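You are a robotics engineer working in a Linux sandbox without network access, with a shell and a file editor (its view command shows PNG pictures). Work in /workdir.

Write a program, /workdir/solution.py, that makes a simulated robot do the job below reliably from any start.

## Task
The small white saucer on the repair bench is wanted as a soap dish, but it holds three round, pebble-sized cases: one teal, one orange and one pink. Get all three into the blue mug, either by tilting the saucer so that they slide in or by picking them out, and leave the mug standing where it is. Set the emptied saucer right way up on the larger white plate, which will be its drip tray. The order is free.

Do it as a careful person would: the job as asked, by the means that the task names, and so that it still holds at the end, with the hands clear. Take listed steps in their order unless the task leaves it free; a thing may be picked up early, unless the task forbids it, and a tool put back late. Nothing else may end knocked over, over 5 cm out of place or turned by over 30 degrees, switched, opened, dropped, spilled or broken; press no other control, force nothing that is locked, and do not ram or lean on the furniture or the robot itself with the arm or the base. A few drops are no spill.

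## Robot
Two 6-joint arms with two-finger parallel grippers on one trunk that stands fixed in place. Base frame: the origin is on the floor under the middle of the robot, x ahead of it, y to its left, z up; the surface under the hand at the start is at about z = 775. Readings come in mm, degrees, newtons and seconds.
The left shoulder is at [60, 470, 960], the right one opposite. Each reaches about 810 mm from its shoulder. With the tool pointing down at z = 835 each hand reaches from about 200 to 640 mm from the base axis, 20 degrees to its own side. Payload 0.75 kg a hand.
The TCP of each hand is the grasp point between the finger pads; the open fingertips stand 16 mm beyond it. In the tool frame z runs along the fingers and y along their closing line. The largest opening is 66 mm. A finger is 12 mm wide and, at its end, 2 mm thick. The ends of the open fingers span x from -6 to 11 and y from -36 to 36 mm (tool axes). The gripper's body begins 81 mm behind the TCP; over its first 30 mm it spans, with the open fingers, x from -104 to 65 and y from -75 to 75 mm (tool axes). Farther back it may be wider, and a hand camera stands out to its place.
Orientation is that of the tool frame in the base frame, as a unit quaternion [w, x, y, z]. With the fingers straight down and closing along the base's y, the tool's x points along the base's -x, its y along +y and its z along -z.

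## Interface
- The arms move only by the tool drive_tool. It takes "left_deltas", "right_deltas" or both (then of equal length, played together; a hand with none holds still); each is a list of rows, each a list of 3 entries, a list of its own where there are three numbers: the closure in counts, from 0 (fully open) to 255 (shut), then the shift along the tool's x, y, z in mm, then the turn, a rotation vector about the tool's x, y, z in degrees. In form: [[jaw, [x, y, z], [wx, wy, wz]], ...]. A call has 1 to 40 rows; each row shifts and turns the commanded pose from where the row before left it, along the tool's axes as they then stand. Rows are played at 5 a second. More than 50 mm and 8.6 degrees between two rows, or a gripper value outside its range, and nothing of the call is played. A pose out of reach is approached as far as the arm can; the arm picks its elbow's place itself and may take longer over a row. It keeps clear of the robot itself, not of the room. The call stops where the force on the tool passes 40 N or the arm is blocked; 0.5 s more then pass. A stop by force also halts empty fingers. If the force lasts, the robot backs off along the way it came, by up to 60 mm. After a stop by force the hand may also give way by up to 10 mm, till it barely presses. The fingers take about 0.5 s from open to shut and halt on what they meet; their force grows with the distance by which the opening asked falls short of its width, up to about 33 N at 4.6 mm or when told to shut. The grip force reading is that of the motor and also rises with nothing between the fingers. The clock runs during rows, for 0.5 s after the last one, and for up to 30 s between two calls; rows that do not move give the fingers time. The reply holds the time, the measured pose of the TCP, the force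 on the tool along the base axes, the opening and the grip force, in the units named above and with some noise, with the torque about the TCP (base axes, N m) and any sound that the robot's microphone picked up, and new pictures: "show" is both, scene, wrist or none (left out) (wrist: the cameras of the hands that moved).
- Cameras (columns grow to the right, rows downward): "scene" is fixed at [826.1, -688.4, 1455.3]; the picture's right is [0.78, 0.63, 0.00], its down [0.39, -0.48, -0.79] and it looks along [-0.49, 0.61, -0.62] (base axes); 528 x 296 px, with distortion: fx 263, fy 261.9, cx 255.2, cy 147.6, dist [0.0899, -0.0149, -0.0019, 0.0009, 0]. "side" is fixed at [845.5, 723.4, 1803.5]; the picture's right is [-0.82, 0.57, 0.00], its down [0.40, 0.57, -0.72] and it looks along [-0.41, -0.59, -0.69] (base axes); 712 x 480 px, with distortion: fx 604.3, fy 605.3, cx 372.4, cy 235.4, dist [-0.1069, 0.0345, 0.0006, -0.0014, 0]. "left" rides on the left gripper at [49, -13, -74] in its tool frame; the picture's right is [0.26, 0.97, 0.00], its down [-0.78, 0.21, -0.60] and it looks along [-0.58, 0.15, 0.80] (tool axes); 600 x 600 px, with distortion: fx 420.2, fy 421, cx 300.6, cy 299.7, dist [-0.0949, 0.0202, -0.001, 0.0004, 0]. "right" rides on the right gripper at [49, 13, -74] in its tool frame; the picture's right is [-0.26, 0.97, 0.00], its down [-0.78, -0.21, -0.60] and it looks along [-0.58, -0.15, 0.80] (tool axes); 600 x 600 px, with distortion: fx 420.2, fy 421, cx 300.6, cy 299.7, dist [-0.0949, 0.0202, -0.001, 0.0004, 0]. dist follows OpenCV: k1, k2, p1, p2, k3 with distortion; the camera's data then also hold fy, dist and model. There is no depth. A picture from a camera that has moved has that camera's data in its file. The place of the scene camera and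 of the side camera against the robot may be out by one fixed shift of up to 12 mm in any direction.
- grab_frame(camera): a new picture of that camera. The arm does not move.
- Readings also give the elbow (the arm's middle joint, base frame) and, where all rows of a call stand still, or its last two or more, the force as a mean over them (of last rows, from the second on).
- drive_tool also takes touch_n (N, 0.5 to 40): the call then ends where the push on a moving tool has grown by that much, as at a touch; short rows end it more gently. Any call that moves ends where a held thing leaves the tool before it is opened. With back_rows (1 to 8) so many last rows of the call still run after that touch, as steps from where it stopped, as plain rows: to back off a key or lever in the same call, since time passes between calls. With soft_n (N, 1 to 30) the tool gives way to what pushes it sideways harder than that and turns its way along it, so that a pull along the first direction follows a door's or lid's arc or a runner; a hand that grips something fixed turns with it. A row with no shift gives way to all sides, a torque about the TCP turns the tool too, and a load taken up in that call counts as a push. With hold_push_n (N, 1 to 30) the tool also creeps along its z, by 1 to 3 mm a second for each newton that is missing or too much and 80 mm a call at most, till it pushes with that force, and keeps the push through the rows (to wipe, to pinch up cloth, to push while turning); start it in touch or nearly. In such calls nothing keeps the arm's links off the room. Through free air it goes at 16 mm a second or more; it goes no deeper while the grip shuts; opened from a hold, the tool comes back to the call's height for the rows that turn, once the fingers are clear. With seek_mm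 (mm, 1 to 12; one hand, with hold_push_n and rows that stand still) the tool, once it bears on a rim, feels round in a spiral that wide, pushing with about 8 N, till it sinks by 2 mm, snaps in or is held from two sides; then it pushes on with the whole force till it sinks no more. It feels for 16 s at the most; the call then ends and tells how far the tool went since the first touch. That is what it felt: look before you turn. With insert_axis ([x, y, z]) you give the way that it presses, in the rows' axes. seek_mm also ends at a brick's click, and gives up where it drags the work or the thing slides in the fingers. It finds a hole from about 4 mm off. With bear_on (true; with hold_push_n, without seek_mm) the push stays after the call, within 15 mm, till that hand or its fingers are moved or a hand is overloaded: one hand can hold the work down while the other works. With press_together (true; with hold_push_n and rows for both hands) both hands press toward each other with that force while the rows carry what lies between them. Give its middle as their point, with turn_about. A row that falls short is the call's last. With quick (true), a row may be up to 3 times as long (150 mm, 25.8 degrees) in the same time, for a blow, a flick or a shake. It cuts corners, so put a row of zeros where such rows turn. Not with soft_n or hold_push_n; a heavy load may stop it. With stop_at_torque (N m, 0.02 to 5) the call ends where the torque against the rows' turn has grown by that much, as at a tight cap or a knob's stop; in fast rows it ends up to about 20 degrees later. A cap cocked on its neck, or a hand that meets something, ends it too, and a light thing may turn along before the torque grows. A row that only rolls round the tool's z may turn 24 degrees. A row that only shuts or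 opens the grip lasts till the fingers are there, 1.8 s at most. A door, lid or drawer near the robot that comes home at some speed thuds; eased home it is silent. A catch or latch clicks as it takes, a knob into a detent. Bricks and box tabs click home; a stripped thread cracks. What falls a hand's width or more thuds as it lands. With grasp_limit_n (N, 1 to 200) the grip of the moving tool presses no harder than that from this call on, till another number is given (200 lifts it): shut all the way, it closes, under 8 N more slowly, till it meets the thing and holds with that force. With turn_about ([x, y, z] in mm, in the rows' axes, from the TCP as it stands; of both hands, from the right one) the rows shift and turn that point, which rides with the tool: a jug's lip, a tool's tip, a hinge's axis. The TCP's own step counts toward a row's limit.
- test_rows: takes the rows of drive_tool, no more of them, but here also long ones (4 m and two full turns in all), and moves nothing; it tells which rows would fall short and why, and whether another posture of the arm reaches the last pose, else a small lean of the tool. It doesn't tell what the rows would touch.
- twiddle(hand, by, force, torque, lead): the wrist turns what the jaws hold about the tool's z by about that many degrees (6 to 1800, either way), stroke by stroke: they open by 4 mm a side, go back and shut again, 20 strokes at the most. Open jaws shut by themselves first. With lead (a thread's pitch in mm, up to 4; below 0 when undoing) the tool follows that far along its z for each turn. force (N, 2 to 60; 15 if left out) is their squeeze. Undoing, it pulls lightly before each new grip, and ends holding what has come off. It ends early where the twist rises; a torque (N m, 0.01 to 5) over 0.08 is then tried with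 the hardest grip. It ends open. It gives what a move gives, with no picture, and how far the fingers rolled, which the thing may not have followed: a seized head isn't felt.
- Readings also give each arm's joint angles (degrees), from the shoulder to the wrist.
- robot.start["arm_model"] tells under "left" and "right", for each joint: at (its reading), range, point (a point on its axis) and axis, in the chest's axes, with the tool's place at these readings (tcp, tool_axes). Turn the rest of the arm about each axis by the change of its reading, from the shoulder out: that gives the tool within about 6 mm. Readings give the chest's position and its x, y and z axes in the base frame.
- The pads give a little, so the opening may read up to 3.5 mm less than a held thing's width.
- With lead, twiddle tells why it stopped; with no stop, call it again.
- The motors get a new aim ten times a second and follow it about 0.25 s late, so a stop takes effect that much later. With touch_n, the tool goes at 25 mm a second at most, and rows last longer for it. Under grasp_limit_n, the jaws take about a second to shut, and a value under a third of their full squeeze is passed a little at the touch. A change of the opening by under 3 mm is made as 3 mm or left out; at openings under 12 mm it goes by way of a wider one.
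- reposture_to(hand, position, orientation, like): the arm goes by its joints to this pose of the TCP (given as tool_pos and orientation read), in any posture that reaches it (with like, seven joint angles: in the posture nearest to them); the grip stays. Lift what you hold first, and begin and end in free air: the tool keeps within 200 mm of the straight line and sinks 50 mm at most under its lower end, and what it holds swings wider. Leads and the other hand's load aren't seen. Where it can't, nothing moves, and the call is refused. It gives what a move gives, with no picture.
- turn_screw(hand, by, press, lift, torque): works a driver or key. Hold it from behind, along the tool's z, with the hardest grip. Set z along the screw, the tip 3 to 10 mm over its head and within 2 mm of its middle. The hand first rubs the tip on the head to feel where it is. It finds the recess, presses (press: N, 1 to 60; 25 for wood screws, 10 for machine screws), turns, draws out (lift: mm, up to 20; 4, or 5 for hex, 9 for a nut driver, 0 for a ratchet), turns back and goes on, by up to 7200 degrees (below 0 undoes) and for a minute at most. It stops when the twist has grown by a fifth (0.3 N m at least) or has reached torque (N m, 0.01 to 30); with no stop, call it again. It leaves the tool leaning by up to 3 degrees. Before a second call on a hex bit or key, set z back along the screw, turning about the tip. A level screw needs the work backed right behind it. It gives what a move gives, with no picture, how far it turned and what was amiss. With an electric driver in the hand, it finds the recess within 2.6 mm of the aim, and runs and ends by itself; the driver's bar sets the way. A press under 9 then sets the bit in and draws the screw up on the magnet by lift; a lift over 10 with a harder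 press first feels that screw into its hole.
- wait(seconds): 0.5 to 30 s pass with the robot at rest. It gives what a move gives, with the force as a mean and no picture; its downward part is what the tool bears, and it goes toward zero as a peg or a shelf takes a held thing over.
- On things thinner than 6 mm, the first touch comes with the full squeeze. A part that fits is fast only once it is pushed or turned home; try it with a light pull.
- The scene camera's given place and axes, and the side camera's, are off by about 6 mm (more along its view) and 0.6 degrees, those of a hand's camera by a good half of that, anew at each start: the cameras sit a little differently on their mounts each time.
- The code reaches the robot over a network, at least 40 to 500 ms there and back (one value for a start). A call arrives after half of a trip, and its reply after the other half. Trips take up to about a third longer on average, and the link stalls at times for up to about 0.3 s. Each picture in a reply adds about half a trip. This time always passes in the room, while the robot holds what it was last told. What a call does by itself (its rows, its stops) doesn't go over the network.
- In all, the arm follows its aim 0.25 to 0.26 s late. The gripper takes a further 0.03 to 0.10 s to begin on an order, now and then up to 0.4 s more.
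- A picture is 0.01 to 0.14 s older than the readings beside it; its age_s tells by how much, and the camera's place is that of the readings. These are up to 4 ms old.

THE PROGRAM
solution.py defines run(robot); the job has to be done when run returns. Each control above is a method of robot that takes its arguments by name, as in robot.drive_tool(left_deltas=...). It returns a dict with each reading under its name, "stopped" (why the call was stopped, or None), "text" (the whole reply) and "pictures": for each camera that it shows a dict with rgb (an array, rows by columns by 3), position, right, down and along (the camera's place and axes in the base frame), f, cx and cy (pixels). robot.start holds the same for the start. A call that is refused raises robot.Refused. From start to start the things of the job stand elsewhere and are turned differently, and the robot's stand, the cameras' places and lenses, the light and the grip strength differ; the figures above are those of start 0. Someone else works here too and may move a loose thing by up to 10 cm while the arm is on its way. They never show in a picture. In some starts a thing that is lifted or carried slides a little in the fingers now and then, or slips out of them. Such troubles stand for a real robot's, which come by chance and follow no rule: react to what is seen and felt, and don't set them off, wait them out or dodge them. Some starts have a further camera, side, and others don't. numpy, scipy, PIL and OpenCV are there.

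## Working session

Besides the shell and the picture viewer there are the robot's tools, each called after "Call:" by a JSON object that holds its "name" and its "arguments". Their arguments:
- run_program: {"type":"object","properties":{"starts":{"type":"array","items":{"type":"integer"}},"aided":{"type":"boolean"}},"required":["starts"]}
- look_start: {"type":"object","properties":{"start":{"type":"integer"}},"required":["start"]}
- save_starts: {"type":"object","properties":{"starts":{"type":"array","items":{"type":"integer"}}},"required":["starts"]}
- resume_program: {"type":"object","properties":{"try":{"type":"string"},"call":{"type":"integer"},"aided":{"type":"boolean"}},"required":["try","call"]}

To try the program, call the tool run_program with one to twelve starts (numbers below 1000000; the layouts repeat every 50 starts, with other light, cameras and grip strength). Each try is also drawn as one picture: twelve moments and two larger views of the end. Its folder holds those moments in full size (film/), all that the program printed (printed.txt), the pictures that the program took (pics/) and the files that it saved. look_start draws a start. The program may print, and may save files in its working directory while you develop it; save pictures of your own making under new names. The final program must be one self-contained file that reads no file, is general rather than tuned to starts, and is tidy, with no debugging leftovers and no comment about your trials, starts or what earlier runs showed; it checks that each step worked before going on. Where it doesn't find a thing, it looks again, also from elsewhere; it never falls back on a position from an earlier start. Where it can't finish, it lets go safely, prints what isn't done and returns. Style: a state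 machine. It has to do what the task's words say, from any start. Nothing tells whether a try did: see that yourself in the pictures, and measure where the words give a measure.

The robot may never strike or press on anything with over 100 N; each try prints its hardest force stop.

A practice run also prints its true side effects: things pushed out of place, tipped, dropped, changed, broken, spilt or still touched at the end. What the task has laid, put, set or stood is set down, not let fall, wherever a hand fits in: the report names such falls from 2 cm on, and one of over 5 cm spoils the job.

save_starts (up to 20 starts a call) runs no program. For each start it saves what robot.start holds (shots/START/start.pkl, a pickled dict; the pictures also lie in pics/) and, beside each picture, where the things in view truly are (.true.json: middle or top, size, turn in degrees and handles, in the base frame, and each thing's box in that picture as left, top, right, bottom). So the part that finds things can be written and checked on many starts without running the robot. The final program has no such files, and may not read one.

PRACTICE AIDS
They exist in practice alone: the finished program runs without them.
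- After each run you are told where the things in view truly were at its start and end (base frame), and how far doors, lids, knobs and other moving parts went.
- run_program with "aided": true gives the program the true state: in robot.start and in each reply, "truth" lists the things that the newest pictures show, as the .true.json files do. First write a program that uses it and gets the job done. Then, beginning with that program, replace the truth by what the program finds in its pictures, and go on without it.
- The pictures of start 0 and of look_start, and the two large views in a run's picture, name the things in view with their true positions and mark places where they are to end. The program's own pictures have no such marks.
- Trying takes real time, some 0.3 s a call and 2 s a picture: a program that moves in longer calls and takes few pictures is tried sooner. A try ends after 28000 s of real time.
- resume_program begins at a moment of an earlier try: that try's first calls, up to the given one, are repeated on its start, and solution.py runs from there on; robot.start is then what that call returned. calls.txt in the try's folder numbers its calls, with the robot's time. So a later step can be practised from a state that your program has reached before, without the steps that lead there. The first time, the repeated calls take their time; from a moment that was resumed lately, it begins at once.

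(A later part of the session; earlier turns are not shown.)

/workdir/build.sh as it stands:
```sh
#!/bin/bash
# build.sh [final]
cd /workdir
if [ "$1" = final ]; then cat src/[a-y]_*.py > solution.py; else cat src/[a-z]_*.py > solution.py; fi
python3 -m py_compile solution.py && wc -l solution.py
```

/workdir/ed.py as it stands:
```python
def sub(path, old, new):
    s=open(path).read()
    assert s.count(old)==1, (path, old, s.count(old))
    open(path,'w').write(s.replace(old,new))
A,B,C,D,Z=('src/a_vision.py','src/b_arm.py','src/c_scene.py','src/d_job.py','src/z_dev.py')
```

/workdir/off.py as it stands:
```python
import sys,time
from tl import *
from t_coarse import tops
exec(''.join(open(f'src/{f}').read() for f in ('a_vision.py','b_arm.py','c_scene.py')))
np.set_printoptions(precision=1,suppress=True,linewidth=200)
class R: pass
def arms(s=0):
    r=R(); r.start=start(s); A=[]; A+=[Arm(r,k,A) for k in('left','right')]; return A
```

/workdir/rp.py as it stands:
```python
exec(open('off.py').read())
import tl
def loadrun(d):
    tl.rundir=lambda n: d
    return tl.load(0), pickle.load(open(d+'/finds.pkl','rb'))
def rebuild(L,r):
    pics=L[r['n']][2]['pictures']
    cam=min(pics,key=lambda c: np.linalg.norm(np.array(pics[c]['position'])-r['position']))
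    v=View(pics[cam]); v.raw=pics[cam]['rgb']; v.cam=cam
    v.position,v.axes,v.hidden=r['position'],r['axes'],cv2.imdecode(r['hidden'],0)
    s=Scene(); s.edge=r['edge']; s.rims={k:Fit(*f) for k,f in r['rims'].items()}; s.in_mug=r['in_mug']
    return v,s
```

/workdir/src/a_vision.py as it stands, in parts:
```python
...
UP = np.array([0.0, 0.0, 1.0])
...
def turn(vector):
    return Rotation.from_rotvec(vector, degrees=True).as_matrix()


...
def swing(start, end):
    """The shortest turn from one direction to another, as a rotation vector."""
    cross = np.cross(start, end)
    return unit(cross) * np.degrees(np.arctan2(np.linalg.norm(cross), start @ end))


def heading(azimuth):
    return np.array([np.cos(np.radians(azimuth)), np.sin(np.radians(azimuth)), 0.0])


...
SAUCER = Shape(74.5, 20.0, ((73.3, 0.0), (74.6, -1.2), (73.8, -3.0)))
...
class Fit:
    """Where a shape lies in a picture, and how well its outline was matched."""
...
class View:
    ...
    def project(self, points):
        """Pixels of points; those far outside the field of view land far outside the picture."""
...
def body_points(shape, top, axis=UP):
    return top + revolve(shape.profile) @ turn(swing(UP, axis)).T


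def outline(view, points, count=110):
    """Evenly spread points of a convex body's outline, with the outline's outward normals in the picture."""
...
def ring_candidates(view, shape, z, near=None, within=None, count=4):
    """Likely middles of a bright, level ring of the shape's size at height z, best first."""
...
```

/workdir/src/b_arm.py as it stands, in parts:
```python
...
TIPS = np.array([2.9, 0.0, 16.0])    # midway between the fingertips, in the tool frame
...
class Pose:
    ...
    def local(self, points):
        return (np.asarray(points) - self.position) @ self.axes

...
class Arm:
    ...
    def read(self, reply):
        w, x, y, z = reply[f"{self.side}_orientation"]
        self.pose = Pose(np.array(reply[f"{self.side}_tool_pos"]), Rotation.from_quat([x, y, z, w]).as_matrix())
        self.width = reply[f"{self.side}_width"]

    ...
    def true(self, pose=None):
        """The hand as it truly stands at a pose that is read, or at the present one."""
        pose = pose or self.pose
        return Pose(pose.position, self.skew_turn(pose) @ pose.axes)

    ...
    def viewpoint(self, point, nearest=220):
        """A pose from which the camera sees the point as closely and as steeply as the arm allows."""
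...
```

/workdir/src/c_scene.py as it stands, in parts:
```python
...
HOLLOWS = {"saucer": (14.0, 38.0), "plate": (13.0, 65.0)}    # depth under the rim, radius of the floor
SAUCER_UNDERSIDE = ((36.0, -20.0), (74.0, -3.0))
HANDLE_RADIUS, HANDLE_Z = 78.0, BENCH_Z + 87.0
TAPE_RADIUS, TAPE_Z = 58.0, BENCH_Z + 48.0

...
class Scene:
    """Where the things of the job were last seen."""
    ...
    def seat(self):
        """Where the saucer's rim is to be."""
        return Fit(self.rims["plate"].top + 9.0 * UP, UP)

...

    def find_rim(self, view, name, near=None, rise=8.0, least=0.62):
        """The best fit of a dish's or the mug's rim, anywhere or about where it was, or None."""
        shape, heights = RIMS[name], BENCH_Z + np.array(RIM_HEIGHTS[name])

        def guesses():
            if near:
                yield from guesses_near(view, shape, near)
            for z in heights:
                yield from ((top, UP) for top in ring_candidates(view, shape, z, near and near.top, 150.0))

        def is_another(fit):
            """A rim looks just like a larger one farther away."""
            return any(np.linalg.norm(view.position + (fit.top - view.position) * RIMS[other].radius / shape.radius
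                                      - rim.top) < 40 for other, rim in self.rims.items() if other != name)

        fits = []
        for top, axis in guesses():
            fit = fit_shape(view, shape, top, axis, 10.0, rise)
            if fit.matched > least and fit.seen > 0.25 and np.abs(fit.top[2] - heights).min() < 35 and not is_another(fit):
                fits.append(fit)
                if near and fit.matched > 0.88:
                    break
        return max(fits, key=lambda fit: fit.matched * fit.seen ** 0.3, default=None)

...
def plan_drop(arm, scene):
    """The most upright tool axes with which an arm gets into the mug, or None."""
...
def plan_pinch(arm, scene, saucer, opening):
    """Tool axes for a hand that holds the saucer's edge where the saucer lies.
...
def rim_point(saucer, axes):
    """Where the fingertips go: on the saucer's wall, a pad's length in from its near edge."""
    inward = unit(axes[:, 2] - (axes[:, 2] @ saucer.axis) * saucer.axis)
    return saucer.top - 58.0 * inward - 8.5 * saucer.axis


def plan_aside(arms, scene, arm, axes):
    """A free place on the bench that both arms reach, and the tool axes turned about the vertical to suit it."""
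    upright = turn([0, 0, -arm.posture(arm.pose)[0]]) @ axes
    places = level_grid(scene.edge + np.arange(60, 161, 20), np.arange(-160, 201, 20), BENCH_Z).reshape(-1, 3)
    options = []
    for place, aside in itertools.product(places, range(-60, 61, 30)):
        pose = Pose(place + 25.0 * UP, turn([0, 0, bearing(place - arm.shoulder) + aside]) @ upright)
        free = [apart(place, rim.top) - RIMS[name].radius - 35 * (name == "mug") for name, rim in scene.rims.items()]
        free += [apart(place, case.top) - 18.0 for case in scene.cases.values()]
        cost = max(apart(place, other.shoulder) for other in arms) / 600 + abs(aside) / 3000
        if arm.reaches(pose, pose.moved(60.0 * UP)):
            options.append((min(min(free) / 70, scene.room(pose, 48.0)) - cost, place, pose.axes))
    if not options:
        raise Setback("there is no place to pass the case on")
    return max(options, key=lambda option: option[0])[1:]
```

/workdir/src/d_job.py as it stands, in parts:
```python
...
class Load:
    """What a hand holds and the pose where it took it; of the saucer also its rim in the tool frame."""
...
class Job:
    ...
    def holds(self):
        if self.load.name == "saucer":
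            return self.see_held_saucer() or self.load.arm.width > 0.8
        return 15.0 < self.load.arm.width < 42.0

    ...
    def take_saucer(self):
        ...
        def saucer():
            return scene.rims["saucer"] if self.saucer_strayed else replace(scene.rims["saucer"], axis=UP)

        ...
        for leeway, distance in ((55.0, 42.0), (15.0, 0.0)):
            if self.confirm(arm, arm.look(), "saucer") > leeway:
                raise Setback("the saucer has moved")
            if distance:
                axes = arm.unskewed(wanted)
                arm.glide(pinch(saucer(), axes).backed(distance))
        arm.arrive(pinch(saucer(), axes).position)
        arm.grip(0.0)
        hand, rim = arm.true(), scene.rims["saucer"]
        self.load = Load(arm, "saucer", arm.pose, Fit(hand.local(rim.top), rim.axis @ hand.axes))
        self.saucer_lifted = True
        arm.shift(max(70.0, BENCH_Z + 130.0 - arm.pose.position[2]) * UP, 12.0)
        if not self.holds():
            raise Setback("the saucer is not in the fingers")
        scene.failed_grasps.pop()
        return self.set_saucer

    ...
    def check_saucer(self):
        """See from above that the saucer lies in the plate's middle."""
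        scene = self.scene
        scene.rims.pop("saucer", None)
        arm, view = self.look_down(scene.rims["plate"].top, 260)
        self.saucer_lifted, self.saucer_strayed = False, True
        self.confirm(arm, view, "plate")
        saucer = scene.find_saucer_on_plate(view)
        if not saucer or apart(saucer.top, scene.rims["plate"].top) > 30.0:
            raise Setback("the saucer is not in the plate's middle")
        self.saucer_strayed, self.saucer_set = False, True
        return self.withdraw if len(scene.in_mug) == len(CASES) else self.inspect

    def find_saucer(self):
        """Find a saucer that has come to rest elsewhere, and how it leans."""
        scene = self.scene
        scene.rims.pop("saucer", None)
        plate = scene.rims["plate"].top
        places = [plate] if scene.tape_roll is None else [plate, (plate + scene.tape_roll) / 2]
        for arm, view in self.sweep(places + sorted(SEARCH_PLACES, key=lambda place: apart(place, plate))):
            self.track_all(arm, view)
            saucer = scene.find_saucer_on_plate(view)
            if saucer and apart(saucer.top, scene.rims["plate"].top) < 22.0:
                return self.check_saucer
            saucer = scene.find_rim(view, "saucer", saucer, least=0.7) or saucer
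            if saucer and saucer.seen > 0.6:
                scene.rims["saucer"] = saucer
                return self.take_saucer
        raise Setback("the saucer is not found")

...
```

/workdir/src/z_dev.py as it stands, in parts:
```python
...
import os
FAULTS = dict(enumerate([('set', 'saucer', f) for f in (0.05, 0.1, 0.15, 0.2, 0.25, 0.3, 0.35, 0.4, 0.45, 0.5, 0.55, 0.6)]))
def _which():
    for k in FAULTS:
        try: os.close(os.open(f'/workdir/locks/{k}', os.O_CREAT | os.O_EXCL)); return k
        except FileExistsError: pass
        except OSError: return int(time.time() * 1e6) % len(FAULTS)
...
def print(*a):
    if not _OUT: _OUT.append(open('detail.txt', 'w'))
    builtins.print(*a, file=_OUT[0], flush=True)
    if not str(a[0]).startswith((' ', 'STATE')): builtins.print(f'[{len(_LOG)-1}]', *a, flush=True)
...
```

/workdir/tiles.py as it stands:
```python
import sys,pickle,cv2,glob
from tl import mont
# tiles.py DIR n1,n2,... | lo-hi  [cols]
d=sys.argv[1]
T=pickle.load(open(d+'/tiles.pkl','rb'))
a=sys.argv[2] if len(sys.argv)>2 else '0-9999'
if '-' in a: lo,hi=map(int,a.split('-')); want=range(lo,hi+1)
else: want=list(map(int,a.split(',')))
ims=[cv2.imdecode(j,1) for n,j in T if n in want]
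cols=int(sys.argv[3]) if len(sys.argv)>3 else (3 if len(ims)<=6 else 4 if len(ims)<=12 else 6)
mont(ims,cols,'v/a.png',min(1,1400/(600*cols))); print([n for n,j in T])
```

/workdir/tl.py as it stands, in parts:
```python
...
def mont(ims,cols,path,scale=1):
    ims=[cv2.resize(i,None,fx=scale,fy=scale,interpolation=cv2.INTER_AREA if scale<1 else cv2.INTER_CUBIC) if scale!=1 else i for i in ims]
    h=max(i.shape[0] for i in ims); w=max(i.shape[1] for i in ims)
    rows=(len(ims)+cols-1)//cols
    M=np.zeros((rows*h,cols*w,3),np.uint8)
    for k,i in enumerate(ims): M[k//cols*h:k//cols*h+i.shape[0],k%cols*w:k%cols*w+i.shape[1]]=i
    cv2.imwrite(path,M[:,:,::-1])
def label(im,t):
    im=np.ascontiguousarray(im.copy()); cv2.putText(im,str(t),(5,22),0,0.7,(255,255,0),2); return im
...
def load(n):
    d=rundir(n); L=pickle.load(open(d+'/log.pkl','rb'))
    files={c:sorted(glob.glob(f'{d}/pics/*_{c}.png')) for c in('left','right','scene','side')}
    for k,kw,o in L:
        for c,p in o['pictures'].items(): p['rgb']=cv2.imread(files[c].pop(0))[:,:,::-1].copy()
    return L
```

```bash
cd /workdir && for s in 217 219; do grep -B12 -m1 "Setback" runs/019_start$s/detail.txt | grep -v "^   \[" | cut -c1-150; done; sed -n '/INJECTED/,$p' runs/019_start204/detail.txt | cut -c1-150 | head -75; python3 tiles.py runs/019_start204 74-163 7; cp v/a.png v/b.png; python3 tiles.py runs/019_start209 80-142 7
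```

```text
      plate [ 416.4 -292.4  796.3] tilt [-0.7 -0.3] m 1.00 s 0.29 0.0s
      -> [ 416.1 -291.6  793.8] skew [ 2.  -0.7] mount [ 47.3 -11.4 -69.4]
      saucer [480.2 -64.1 844.9] tilt [0.5 0.5] m 1.00 s 0.71 0.1s
      -> [480.5 -64.5 846. ] skew [ 2.1 -1.2] mount [ 47.3 -11.4 -69.4]
      orange [360.   21.6 793.1] tilt [-2.5 -2.8] m 1.00 s 1.00 0.1s
      plate [ 420.1 -296.5  795.9] tilt [-0.3 -0.5] m 1.00 s 0.31 0.1s
      -> [ 419.9 -296.4  794.7] skew [ 2.  -0.8] mount [ 47.3 -11.4 -69.4]
      saucer [481.  -64.6 844.3] tilt [0.3 0.4] m 1.00 s 0.45 0.1s
      -> [481.  -64.6 845. ] skew [ 2.1 -1.1] mount [ 47.3 -11.4 -69.4]
      orange [364.9 -34.9 795.9] tilt [-0.2  0.9] m 1.00 s 0.55 0.1s
Setback: the orange case is not where it was
      plate [ 455.5 -294.3  798.7] tilt [-0.3 -0.4] m 1.00 s 0.39 0.1s
      -> [ 454.9 -293.8  796.8] skew [-2.8  0.4] mount [ 51.7 -10.4 -75.9]
      saucer [477.2 -25.5 844.8] tilt [0.5 0.2] m 1.00 s 0.65 0.1s
      -> [477.2 -25.8 845.4] skew [-2.9  0.1] mount [ 51.7 -10.4 -75.9]
      orange [360.9  56.8 792.9] tilt [-3.5 -2.7] m 1.00 s 1.00 0.1s
      plate [ 452.  -297.3  799. ] tilt [-0.2  0. ] m 0.91 s 0.31 0.1s
      -> [ 452.  -297.2  798.2] skew [-2.7  0.2] mount [ 51.7 -10.4 -75.9]
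      saucer [476.3 -27.7 843.7] tilt [0.1 0.4] m 1.00 s 0.46 0.1s
      -> [476.2 -27.7 844.2] skew [-2.6  0. ] mount [ 51.7 -10.4 -75.9]
      orange NOT FOUND 0.0s
Setback: the orange case is not where it was
INJECTED ('set', 'saucer', 0.45) [487.0, -161.7, 912.4] 0.0
   [75] t=152.4 r n=20 p [ 487.  -161.7  912.4] q [ 20  25 106  89  47 -25] F [ 7  4 -5] w 0.0 22.9 STOP 
TEXT []
Setback: the right arm was stopped (injected slip)
STATE recover in mug ['orange', 'pink', 'teal']
   [76] t=153.4 r n=2 p [ 487.  -161.7  912.6] q [ 20  25 106  89  47 -25] F [ 6  2 -5] w 0.0 23.7  PIC
      held False [ 4.9 26.2 73.2] [ -3.2  53.6 -20. ] at [505.5 -87.9 896.1] tilt [-9.3  8.7]
   [77] t=155.7 r n=5 p [ 487.1 -161.7  913.1] q [ 20  25 106  89  47 -25] F [ 7  4 -5] w 31.9 0.1  
STATE check_saucer in mug ['orange', 'pink', 'teal']
   [78] t=159.7 l n=17 p [ 305.6  401.7 1077.7] q [ 15 -19 106   0  94   0] F [12 -4  4] w 66.0 0.0  
   [79] t=163.1 r n=14 p [ 428.4 -205.5  986.3] q [36 26 69  0 94  2] F [-15 -11  -6] w 66.0 0.1  
   [80] t=164.1 r n=2 p [ 428.5 -205.4  986.4] q [36 26 68  0 94  2] F [-14 -11  -6] w 66.0 0.1  PIC
      plate [ 434.3 -169.6  801.1] tilt [4.2 3.7] m 0.93 s 0.64 0.2s
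      -> [ 443.4 -180.8  799.8] skew [-8.3 -0.9] mount [ 44.1  14.  -75. ]
      saucer NOT FOUND 2.6s
Setback: the saucer is not in the plate's middle
STATE recover in mug ['orange', 'pink', 'teal']
STATE survey in mug ['orange', 'pink', 'teal']
      plate [ 445.3 -170.   795.8] tilt [ 2.  -1.1] m 0.84 s 1.00 0.4s
      mug [365.9 206.3 870.2] tilt [1.9 0.6] m 0.94 s 1.00 0.3s
STATE find_saucer in mug ['orange', 'pink', 'teal']
   [82] t=170.4 r n=6 p [ 374.8 -190.9 1035.7] q [ 42  19  69   0 101   4] F [14 11  1] w 66.0 0.0  
   [83] t=171.4 r n=2 p [ 374.6 -190.9 1035.8] q [ 42  19  69   0 101   4] F [14 10  2] w 66.0 0.2  PIC
      plate [ 441.6 -182.8  801.6] tilt [-0.4 -0.6] m 0.84 s 0.88 0.5s
      -> [ 440.1 -181.7  801.2] skew [-7.6 -0.7] mount [ 44.   14.  -74.6]
      saucer [ 447.5 -148.3  807.1] tilt [-0.2  0.1] m 0.87 s 1.00 2.5s
      saucer [ 447.4 -149.2  804.4] tilt [-0.8 -1.5] m 1.00 s 0.81 0.0s
STATE take_saucer in mug ['orange', 'pink', 'teal']
   [84] t=180.1 r n=17 p [ 374.7 -316.1  881.9] q [  2   6 146  99  47 -58] F [2 2 6] w 31.9 0.0  
   [85] t=184.1 l n=17 p [ 234.1   44.6 1035.1] q [68 13 78 -2 80  9] F [-6 16 -5] w 66.0 0.1  
   [86] t=185.1 r n=2 p [ 373.9 -316.3  881.2] q [  2   6 146  99  47 -58] F [0 2 6] w 31.9 0.0  PIC
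      plate [ 472.1 -196.4  813.9] tilt [1.3 0.5] m 0.99 s 0.61 0.1s
      -> [ 472.6 -197.9  812.1] skew [-6.4 -0.9] mount [ 44.   14.  -74.6]
   [87] t=186.4 l n=2 p [ 234.1   44.1 1035.4] q [68 13 78 -2 80  9] F [-4 12 -4] w 66.0 0.2  PIC
      plate [ 440.8 -148.4  813.6] tilt [0.3 1.1] m 0.90 s 1.00 0.2s
      -> [ 443.5 -149.   816.7] skew [ 3.6 -0.2] mount [ 54.9 -17.5 -76.9]
      plate [ 445.5 -170.3  795.9] tilt [ 1.6 -1.6] m 0.87 s 1.00 0.6s
      plate [ 447.7 -171.7  806.4] tilt [-1.2  0.2] m 0.81 s 1.00 0.6s
   [90] t=192.3 r n=16 p [ 525.  -225.7  917.7] q [ 19  45  52  24  93 -27] F [-22  -8  -2] w 31.9 0.1  
   [91] t=193.3 r n=2 p [ 525.2 -225.6  917.8] q [ 19  45  52  24  93 -27] F [-20  -7  -1] w 31.9 0.0  PIC
      saucer [ 451.  -133.8  817.1] tilt [1.1 0.9] m 0.96 s 0.45 0.1s
   [92] t=195.1 r n=5 p [ 513.8 -195.6  874.6] q [ 21  47  57  28  86 -29] F [6 2 5] w 31.9 0.1  
   [93] t=196.1 r n=2 p [ 513.4 -195.4  873.6] q [ 21  47  57  28  86 -29] F [5 1 5] w 31.9 0.2  PIC
      saucer [ 452.8 -134.3  817.9] tilt [1.  0.8] m 1.00 s 0.45 0.0s
   [94] t=199.1 r n=11 p [ 501.6 -180.8  824.9] q [ 23  50  62  29  78 -31] F [3 1 5] w 31.9 0.0  
   [95] t=200.1 r n=2 p [ 500.4 -179.6  821.4] q [ 23  50  62  30  78 -31] F [-1 -2  6] w 31.9 0.0  
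      left over [-2.4 -1.2  1.2]
   [96] t=201.9 r n=5 p [ 500.2 -179.1  821.2] q [ 23  50  62  30  78 -31] F [-11  -6   5] w 10.7 30.1  
   [97] t=204.1 r n=8 p [ 492.8 -180.1  883.5] q [ 23  45  59  29  87 -26] F [ 0  0 -7] w 2.5 30.3  
   [98] t=205.1 r n=2 p [ 493.  -180.1  884.2] q [ 23  45  59  29  87 -26] F [ 0 -1 -6] w 2.4 30.3  PIC
      held False [ 2.6 57.2 31.3] [ -2.5  23.9 -52. ] at [ 445.2 -135.7  882.1] tilt [0.2 2.9]
STATE set_saucer in mug ['orange', 'pink', 'teal']
   [99] t=209.3 r n=15 p [ 445.5 -250.7  875.3] q [ 13  17 130 109  41 -50] F [1 3 4] w 0.6 30.5  
   [100] t=210.4 r n=2 p [ 445.4 -250.8  874.9] q [ 13  17 130 109  42 -50] F [1 2 5] w 0.6 30.0  PIC
      held False [ 2.6 57.2 31.3] [ -2.5  23.9 -52. ] at [ 473.2 -200.8  906.4] tilt [ 29.5 -14.7]
Setback: the saucer is not in the fingers
STATE recover in mug ['orange', 'pink', 'teal']
   [101] t=211.8 r n=2 p [ 445.1 -250.9  874.1] q [ 13  17 130 109  42 -51] F [0 1 5] w 0.6 30.1  PIC
      held False [ 2.6 57.2 31.3] [ -2.5  23.9 -52. ] at [ 472.8 -200.8  905.6] tilt [ 29.5 -14.7]
   [102] t=214.1 r n=5 p [ 445.1 -250.7  874.4] q [ 13  17 130 109  42 -51] F [0 1 4] w 31.6 0.1  
   [103] t=215.8 r n=6 p [ 429.4 -276.6  882.5] q [  9  13 134 104  44 -48] F [12  4 -8] w 31.6 0.1  
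   [104] t=217.4 r n=5 p [ 424.4 -277.6  925.3] q [  9   5 133  93  43 -34] F [  0   1 -10] w 31.6 0.0  
STATE check_saucer in mug ['orange', 'pink', 'teal']
   [105] t=221.5 l n=17 p [ 305.   402.3 1077.6] q [ 15 -19 107   0  93   0] F [12 -5  4] w 66.0 0.1  
   [106] t=225.1 r n=15 p [ 422.9 -209.7  990. ] q [36 24 70  0 94  2] F [-15 -11  -6] w 65.5 0.1  
   [107] t=226.1 r n=2 p [ 423.1 -209.6  989.9] q [36 24 70  0 94  2] F [-14 -10  -4] w 65.5 0.0  PIC
      plate NOT FOUND 0.6s
Setback: the plate is not where it was
STATE recover in mug ['orange', 'pink', 'teal']
STATE survey in mug ['orange', 'pink', 'teal']
      plate [ 416.  -154.3  795.5] tilt [0.2 3.3] m 0.83 s 1.00 0.3s
      mug [366.  206.3 870.2] tilt [1.9 0.6] m 0.94 s 1.00 0.3s
STATE find_saucer in mug ['orange', 'pink', 'teal']
   [109] t=229.6 r n=6 p [ 347.3 -178.7 1035.2] q [ 45  17  73   0 100   4] F [15 13  3] w 65.5 0.1  
   [110] t=230.5 r n=2 p [ 347.1 -178.8 1035.3] q [ 45  17  73   0 100   4] F [13 12  3] w 65.5 0.1  PIC
[1, 4, 6, 8, 14, 16, 18, 21, 23, 25, 27, 32, 34, 36, 39, 41, 43, 45, 50, 52, 54, 57, 59, 63, 64, 65, 66, 68, 70, 74, 76, 80, 81, 83, 86, 87, 88, 89, 91, 93, 98, 100, 101, 107, 108, 110, 112, 113, 115, 118, 119, 120, 121, 123, 125, 129, 130, 136, 137, 139, 142, 143, 144, 145, 147, 149, 155, 156, 162]
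[1, 4, 6, 8, 15, 17, 19, 22, 24, 26, 28, 34, 36, 39, 42, 44, 46, 48, 54, 56, 59, 62, 64, 68, 69, 70, 71, 73, 75, 79, 81, 87, 88, 89, 91, 93, 95, 97, 99, 101, 104, 108, 109, 110, 111, 113, 116, 117, 120, 121, 123, 125, 127, 129, 131, 133, 136, 138, 140, 142, 143, 144, 147, 149, 151, 153, 155, 157, 160, 162, 164, 166, 167, 168, 171, 173, 175, 177, 179, 181, 184, 186, 188, 190, 191, 192, 195, 197, 199, 201, 203, 205, 208, 210, 212, 214, 215, 216, 219, 221, 223, 225, 227, 229, 232, 234, 236, 238, 239, 240, 243, 245, 247, 249, 251, 253, 256, 258, 260, 262, 263, 264, 267, 269, 271, 273, 275, 277, 280, 282, 284, 286, 287, 288, 291, 293, 295, 297, 299, 301, 304, 306, 308, 310]
```

View /workdir/v/b.png

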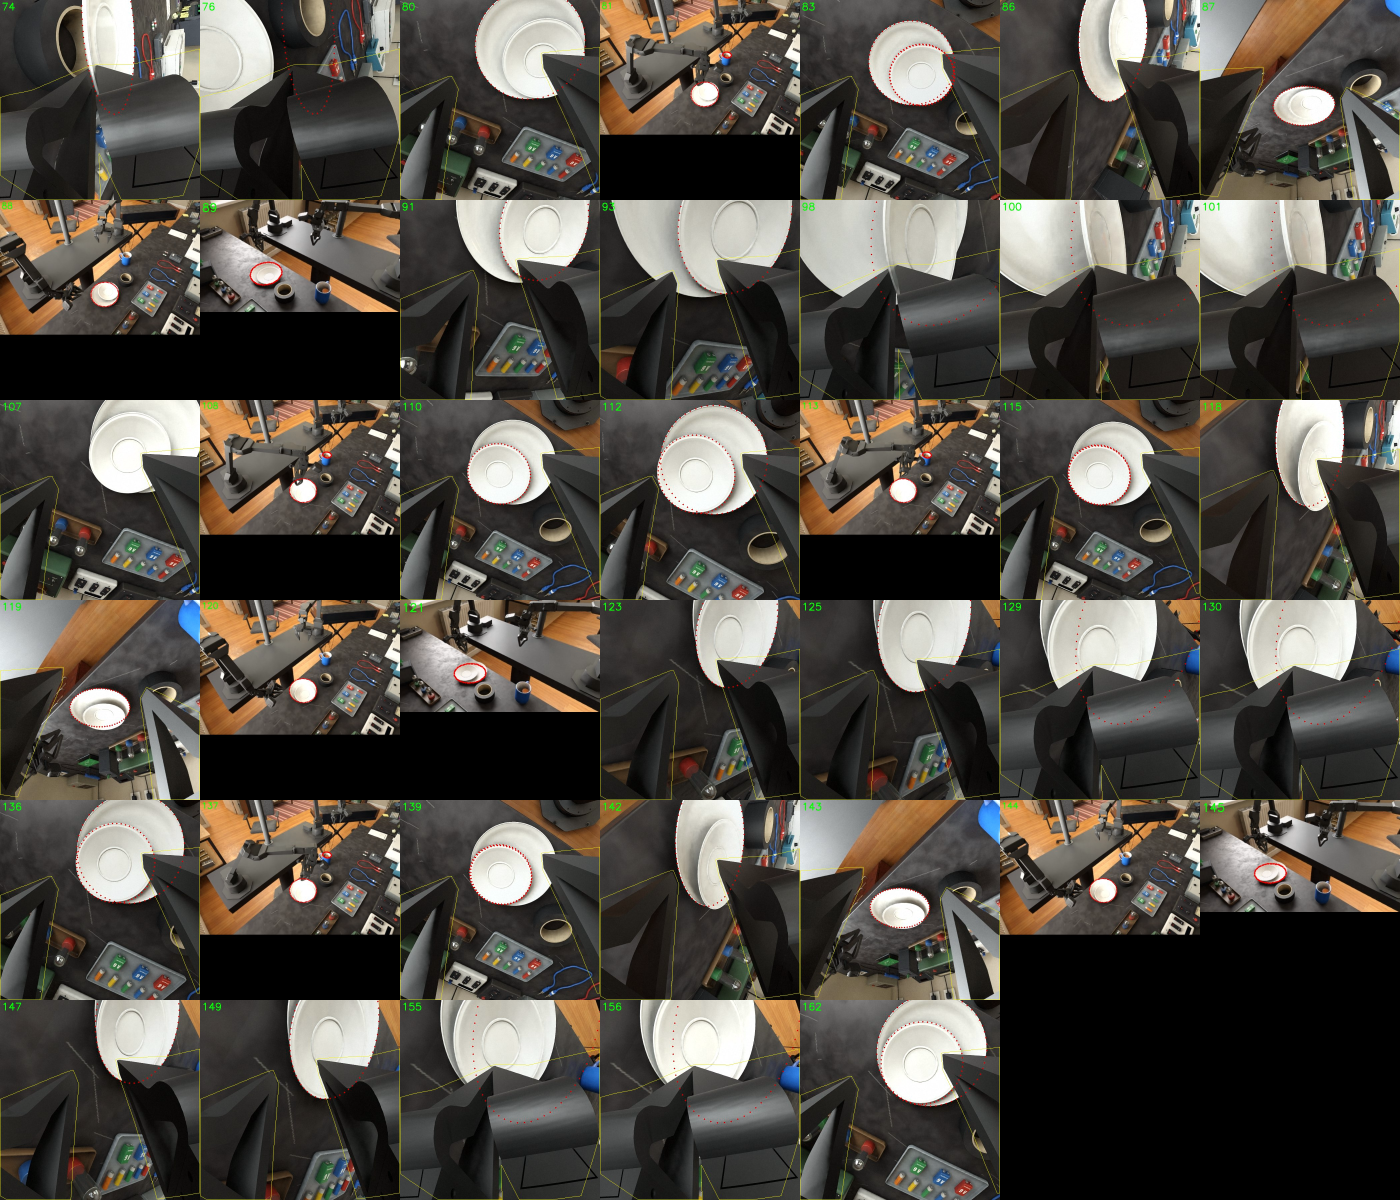

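View /workdir/v/a.png

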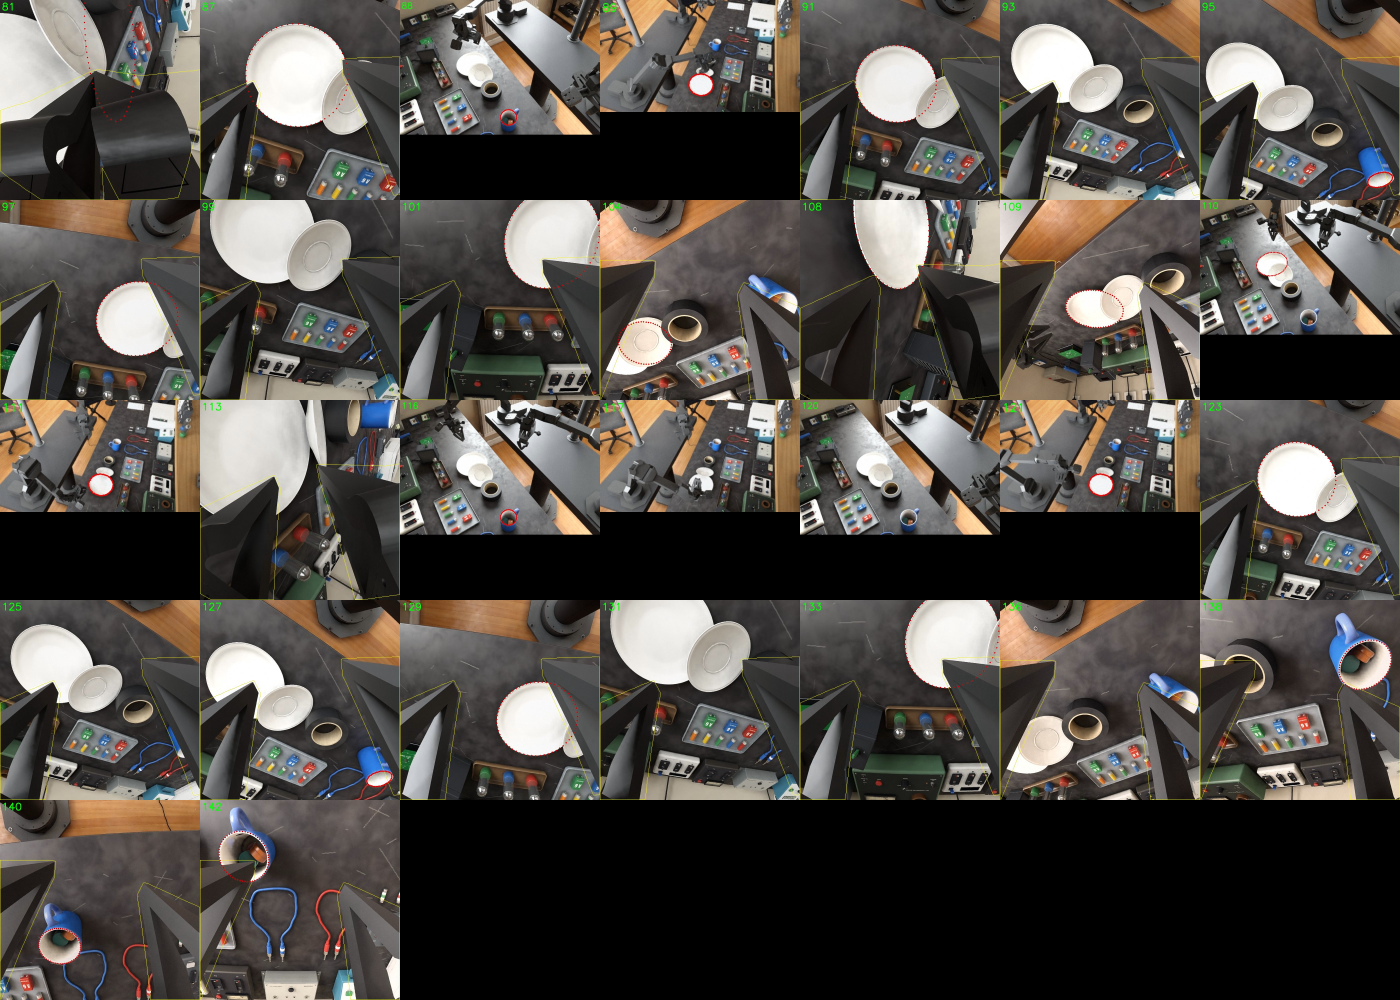

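```bash
cd /workdir && python3 - <<'EOF'
from ed import *
sub(C,"def find_rim(self, view, name, near=None, rise=8.0, least=0.62):","def find_rim(self, view, name, near=None, rise=8.0, least=0.62, axes=(UP,)):")
sub(C,"yield from ((top, UP) for top in ring_candidates(view, shape, z, near and near.top, 150.0))","yield from itertools.product(ring_candidates(view, shape, z, near and near.top, 150.0), axes)")
sub(C,"HANDLE_RADIUS, HANDLE_Z","LEANING = (UP, *(turn(18.0 * heading(azimuth)) @ UP for azimuth in range(0, 360, 60)))\nHANDLE_RADIUS, HANDLE_Z") if False else None
s=open(C).read()
s=s.replace("SAUCER_UNDERSIDE = ((36.0, -20.0), (74.0, -3.0))\n","SAUCER_UNDERSIDE = ((36.0, -20.0), (74.0, -3.0))\nANY_LEAN = (UP, *(turn(18.0 * heading(azimuth)) @ UP for azimuth in range(0, 360, 60)))\n")
s=s.replace('''def plan_aside(''','''def pinched(arm):
    """The saucer's rim in the tool frame, once the fingers have turned its sloping wall into their plane."""
    lean = turn([20.0 * np.sign(arm.mount.position[1]), 0, 0]).T
    axis, inward = lean @ [0.0, np.sign(arm.mount.position[1]), 0.0], lean @ [0.0, 0.0, 1.0]
    return Fit(TIPS + PINCH_RADIUS * inward + PINCH_DEPTH * axis, axis)


def plan_aside(''')
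s=s.replace("return saucer.top - 58.0 * inward - 8.5 * saucer.axis","return saucer.top - PINCH_RADIUS * inward - PINCH_DEPTH * saucer.axis")
s=s.replace("ANY_LEAN = (","PINCH_RADIUS, PINCH_DEPTH = 58.0, 8.5    # the place of the fingertips on the saucer's wall, from the rim's middle\nANY_LEAN = (")
open(C,'w').write(s)
sub(D,'''        hand, rim = arm.true(), scene.rims["saucer"]
        self.load = Load(arm, "saucer", arm.pose, Fit(hand.local(rim.top), rim.axis @ hand.axes))
        self.saucer_lifted = True
''','''        self.load, self.saucer_lifted = Load(arm, "saucer", arm.pose, pinched(arm)), True
''')
sub(D,'''saucer = scene.find_rim(view, "saucer", saucer, least=0.7) or saucer''','''saucer = scene.find_rim(view, "saucer", saucer, least=0.75, axes=ANY_LEAN) or saucer''')
sub(D,'''scene.rims["plate"].top) > 30.0:''','''scene.rims["plate"].top) > 35.0:''')
sub(D,'''scene.rims["plate"].top) < 22.0:''','''scene.rims["plate"].top) < 30.0:''')
sub(D,"self.load.arm.width > 0.8","self.load.arm.width > 0.5")
EOF
cat > t3.py <<'EOF'
exec(open('rp.py').read())
A=arms(0); print(pinched(A[1]).top,pinched(A[1]).axis*57.3,pinched(A[0]).top)
ims=[]
for d,ns in (('runs/019_start209',(91,93,95,99,104,125,131)),('runs/018_start201',(85,113,123,126,147))):
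    L,F=loadrun(d)
    for r in F:
        if r['n'] in ns and r['name']=='saucer' and r['kind']=='rim':
            v,s=rebuild(L,r); s.rims.pop('saucer',None); t=time.time()
            f=s.find_rim(v,'saucer',None,least=0.75,axes=ANY_LEAN)
            print(d[-3:],r['n'],f and (f.top,swing(UP,f.axis),round(f.matched,2),round(f.seen,2)),round(time.time()-t,1))
            im=v.raw.copy()
            if f:
                for q in v.project(outline(v,body_points(SAUCER,f.top,f.axis),110)[0]): cv2.circle(im,tuple(q.round().astype(int)),2,(255,0,0),-1)
            ims.append(label(im,r['n']))
mont(ims,4,'v/a.png',0.55)
EOF
python3 t3.py
```

```text
[ 2.9 27.8 67.6] [  0.   53.8 -19.6] [  2.9 -27.8  67.6]
209 91 None 3.2
209 93 None 3.0
209 95 (array([478.7, -98.5, 803.1]), array([-26.6,  -2.4,   0. ]), 0.78, 0.93) 2.9
209 99 (array([480.9, -95.2, 807.7]), array([-26.3,  -2.8,   0. ]), 0.84, 0.93) 3.1
209 104 None 2.9
209 125 (array([480.3, -97.3, 808.8]), array([-26.2,  -3. ,   0. ]), 0.75, 1.0) 2.9
209 131 (array([480.6, -95.3, 807.4]), array([-26.3,  -2.6,   0. ]), 0.85, 0.94) 3.4
201 85 (array([ 539.5, -129.5,  803.4]), array([18.7, -2.2,  0. ]), 0.91, 0.7) 2.9
201 113 None 3.0
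201 123 (array([ 538.2, -132. ,  806.5]), array([18.5,  2.9, -0. ]), 0.87, 1.0) 2.9
201 126 (array([ 538. , -128.3,  805.6]), array([18.3,  4.9, -0. ]), 0.93, 1.0) 2.9
201 147 (array([ 520.7, -133.7,  807.7]), array([18.2,  6.2, -0. ]), 0.87, 1.0) 3.2
```

View /workdir/v/a.png

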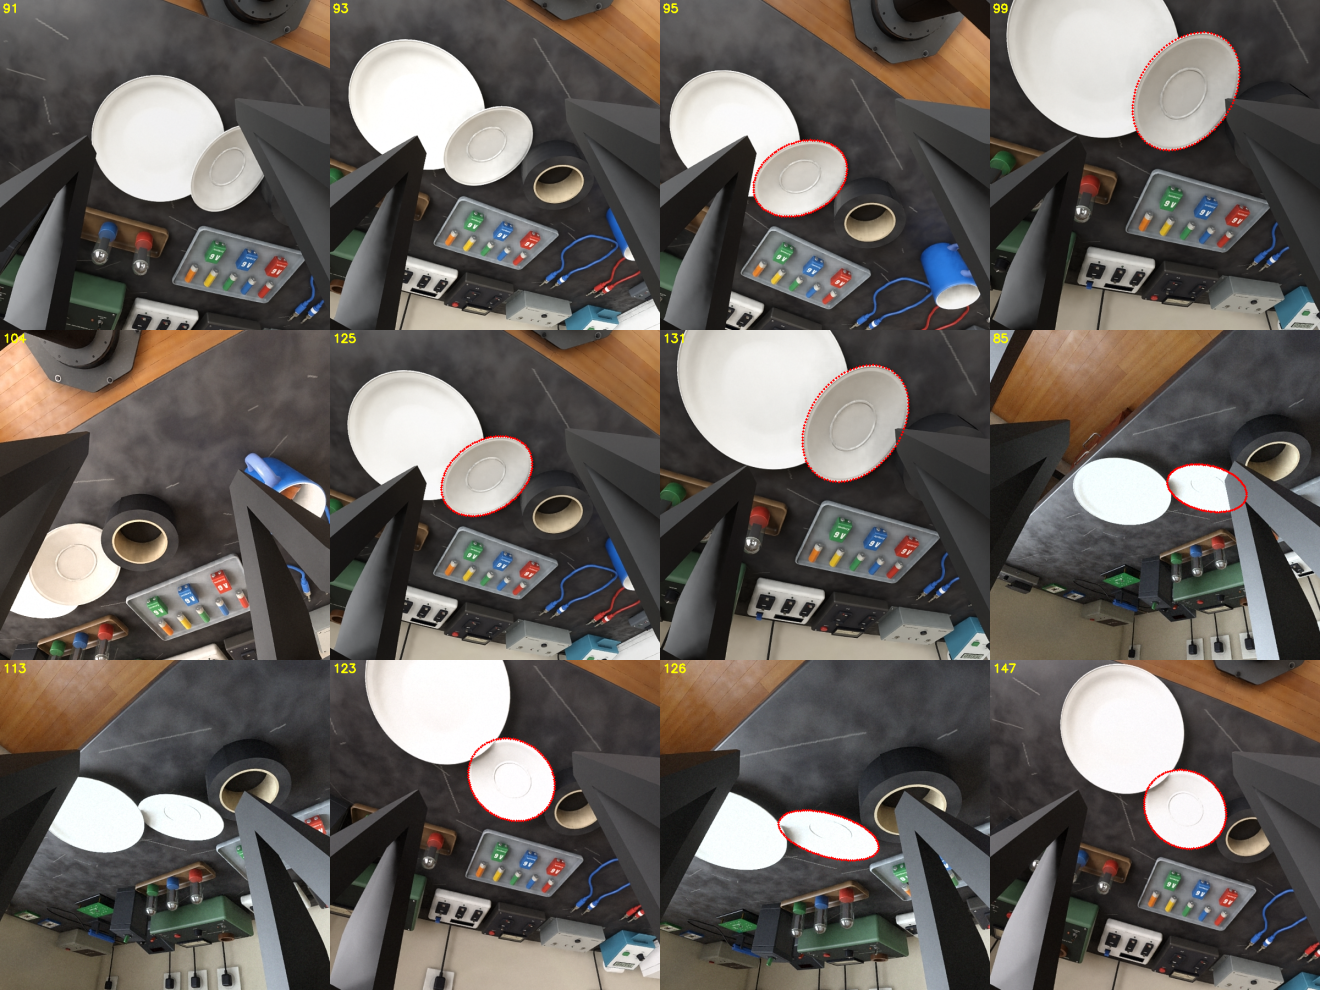

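```bash
cd /workdir && python3 - <<'EOF'
from ed import *
s=open(C).read()
a=s.index('def pinched('); b=s.index('def plan_aside')
s=s[:a]+'''def pinched(arm, saucer):
    """The saucer's rim in the tool frame, once the fingers have turned its sloping wall into their plane."""
    side = np.sign(arm.mount.position[1])
    _, axis, inward = (turn([-side * WALL_SLOPE, 0, 0]) * [1, side, 1]).T
    top = TIPS + PINCH_RADIUS * inward + PINCH_DEPTH * axis
    return Fit(np.r_[arm.true().local(saucer.top)[0], top[1:]], axis)


'''+s[b:]
s=s.replace("PINCH_RADIUS, PINCH_DEPTH = 58.0","WALL_SLOPE = 20.0\nPINCH_RADIUS, PINCH_DEPTH = 58.0")
open(C,'w').write(s)
sub(D,"pinched(arm)), True","pinched(arm, saucer())), True")
sub(D,"least=0.75, axes=ANY_LEAN","least=0.72, axes=ANY_LEAN")
EOF
cat > t4.py <<'EOF'
exec(open('rp.py').read())
A=arms(0); f=Fit(np.array([480,-20,840.]),UP); print(pinched(A[1],f).top,pinched(A[1],f).axis*57.3,pinched(A[0],f).top,pinched(A[0],f).axis*57.3)
print('plate: W witness view, P seat pinch, V check view')
for y in range(-460,-60,30):
    row=[]
    for x in range(340,640,30):
        sc=Scene(); sc.rims={'plate':Fit(np.array([x,y,795.]),UP),'saucer':Fit(np.array([480,30,840.]),UP),'mug':Fit(np.array([450,220,870.]),UP)}; sc.tape_roll=sc.rims['saucer'].top
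        c=''
        for k,fn in (('W',lambda:A[0].viewpoint(sc.rims['plate'].top,480)),('P',lambda:plan_pinch(A[1],sc,sc.seat(),14.)),('V',lambda:A[1].viewpoint(sc.rims['plate'].top,260))):
            try: fn(); c+=k
            except Setback: c+='-'
        row.append(c)
    print(y,' '.join(row))
print('mug: drop tilt left/right')
for y in range(-30,420,30):
    row=[]
    for x in range(310,640,30):
        sc=Scene(); sc.rims={'mug':Fit(np.array([x,y,870.]),UP)}
        row.append('/'.join('--' if a is None else f'{np.degrees(np.arccos(-a[2,2])):2.0f}' for a in (plan_drop(arm,sc) for arm in A)))
    print(f'{y:4d}',' '.join(row))
EOF
python3 t4.py
```

```text
[-86.4  27.8  67.6] [ -0.   53.8 -19.6] [-203.   -27.8   67.6] [ -0.  -53.8 -19.6]
plate: W witness view, P seat pinch, V check view
-460 WPV WPV WPV WPV WPV WPV WPV WPV WPV WPV
-430 WPV WPV WPV WPV WPV WPV WPV WPV WPV WPV
-400 WPV WPV WPV WPV WPV WPV WPV WPV WPV WPV
-370 WPV WPV WPV WPV WPV WPV WPV WPV WPV WPV
-340 WPV WPV WPV WPV WPV WPV WPV WPV WPV WPV
-310 WPV WPV WPV WPV WPV WPV WPV WPV WPV WPV
-280 WPV WPV WPV WPV WPV WPV WPV WPV WPV WPV
-250 WPV WPV WPV WPV WPV WPV WPV WPV WPV WPV
-220 WPV WPV WPV WPV WPV WPV WPV WPV WPV WPV
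-190 WPV WPV WPV WPV WPV WPV WPV WPV WPV WPV
-160 WPV WPV WPV WPV WPV WPV WPV WPV WPV WPV
-130 WPV WPV WPV WPV WPV WPV WPV WPV WPV WPV
-100 WPV WPV WPV WPV WPV WPV WPV WPV WPV WPV
-70 WPV WPV WPV WPV WPV WPV WPV WPV WPV WPV
mug: drop tilt left/right
 -30 10/ 0 10/ 0 10/ 0 20/10 20/10 30/10 30/20 --/20 --/30 --/-- --/--
   0  0/ 0 10/10 10/10 10/10 20/20 20/20 20/20 30/30 --/-- --/-- --/--
  30  0/10  0/10  0/10 10/20 10/20 10/30 20/30 20/-- 30/-- --/-- --/--
  60  0/10  0/20  0/20  0/20 10/30 10/30 10/-- 20/-- 20/-- 30/-- --/--
  90  0/20  0/20  0/20  0/30  0/30 10/-- 10/-- 20/-- 20/-- 30/-- 30/--
 120  0/30  0/30  0/30  0/--  0/--  0/-- 10/-- 10/-- 20/-- 20/-- 30/--
 150  0/30  0/--  0/--  0/--  0/--  0/--  0/-- 10/-- 10/-- 20/-- 20/--
 180  0/--  0/--  0/--  0/--  0/--  0/--  0/-- 10/-- 10/-- 20/-- 20/--
 210  0/--  0/--  0/--  0/--  0/--  0/--  0/--  0/-- 10/-- 10/-- 20/--
 240  0/--  0/-- nan/--  0/--  0/-- nan/--  0/--  0/--  0/-- 10/-- 20/--
 270  0/--  0/--  0/--  0/--  0/--  0/--  0/--  0/--  0/-- 10/-- 10/--
 300  0/--  0/--  0/--  0/--  0/--  0/--  0/--  0/--  0/-- 10/-- 10/--
 330  0/--  0/--  0/-- nan/--  0/--  0/--  0/--  0/--  0/--  0/-- 10/--
 360  0/--  0/--  0/--  0/--  0/--  0/--  0/--  0/--  0/--  0/-- 10/--
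 390  0/--  0/--  0/--  0/-- nan/--  0/--  0/--  0/--  0/--  0/-- 10/--/workdir/t4.py:19: RuntimeWarning: invalid value encountered in arccos
  row.append('/'.join('--' if a is None else f'{np.degrees(np.arccos(-a[2,2])):2.0f}' for a in (plan_drop(arm,sc) for arm in A)))
```

```bash
cd /workdir && python3 - <<'EOF'
from ed import *
s=open(Z).read()
a=s.index("FAULTS = "); b=s.index("def _which")
s=s[:a]+"FAULTS = dict(enumerate([('set', 'saucer', f) for f in (0.3, 0.4, 0.45, 0.5, 0.55, 0.6)] + [('dep', 'pink', 0.15), ('dep', 'teal', 0.35), ('dep', 'orange', 0.5), ('dep', 'pink', 0.6), ('dep', 'teal', 0.7), ('dep', 'orange', 0.25)]))\n"+s[b:]
open(Z,'w').write(s)
EOF
rm -rf locks; mkdir -m 777 locks; ./build.sh; python3 -c "import solution"
```

```text
1454 solution.py
```

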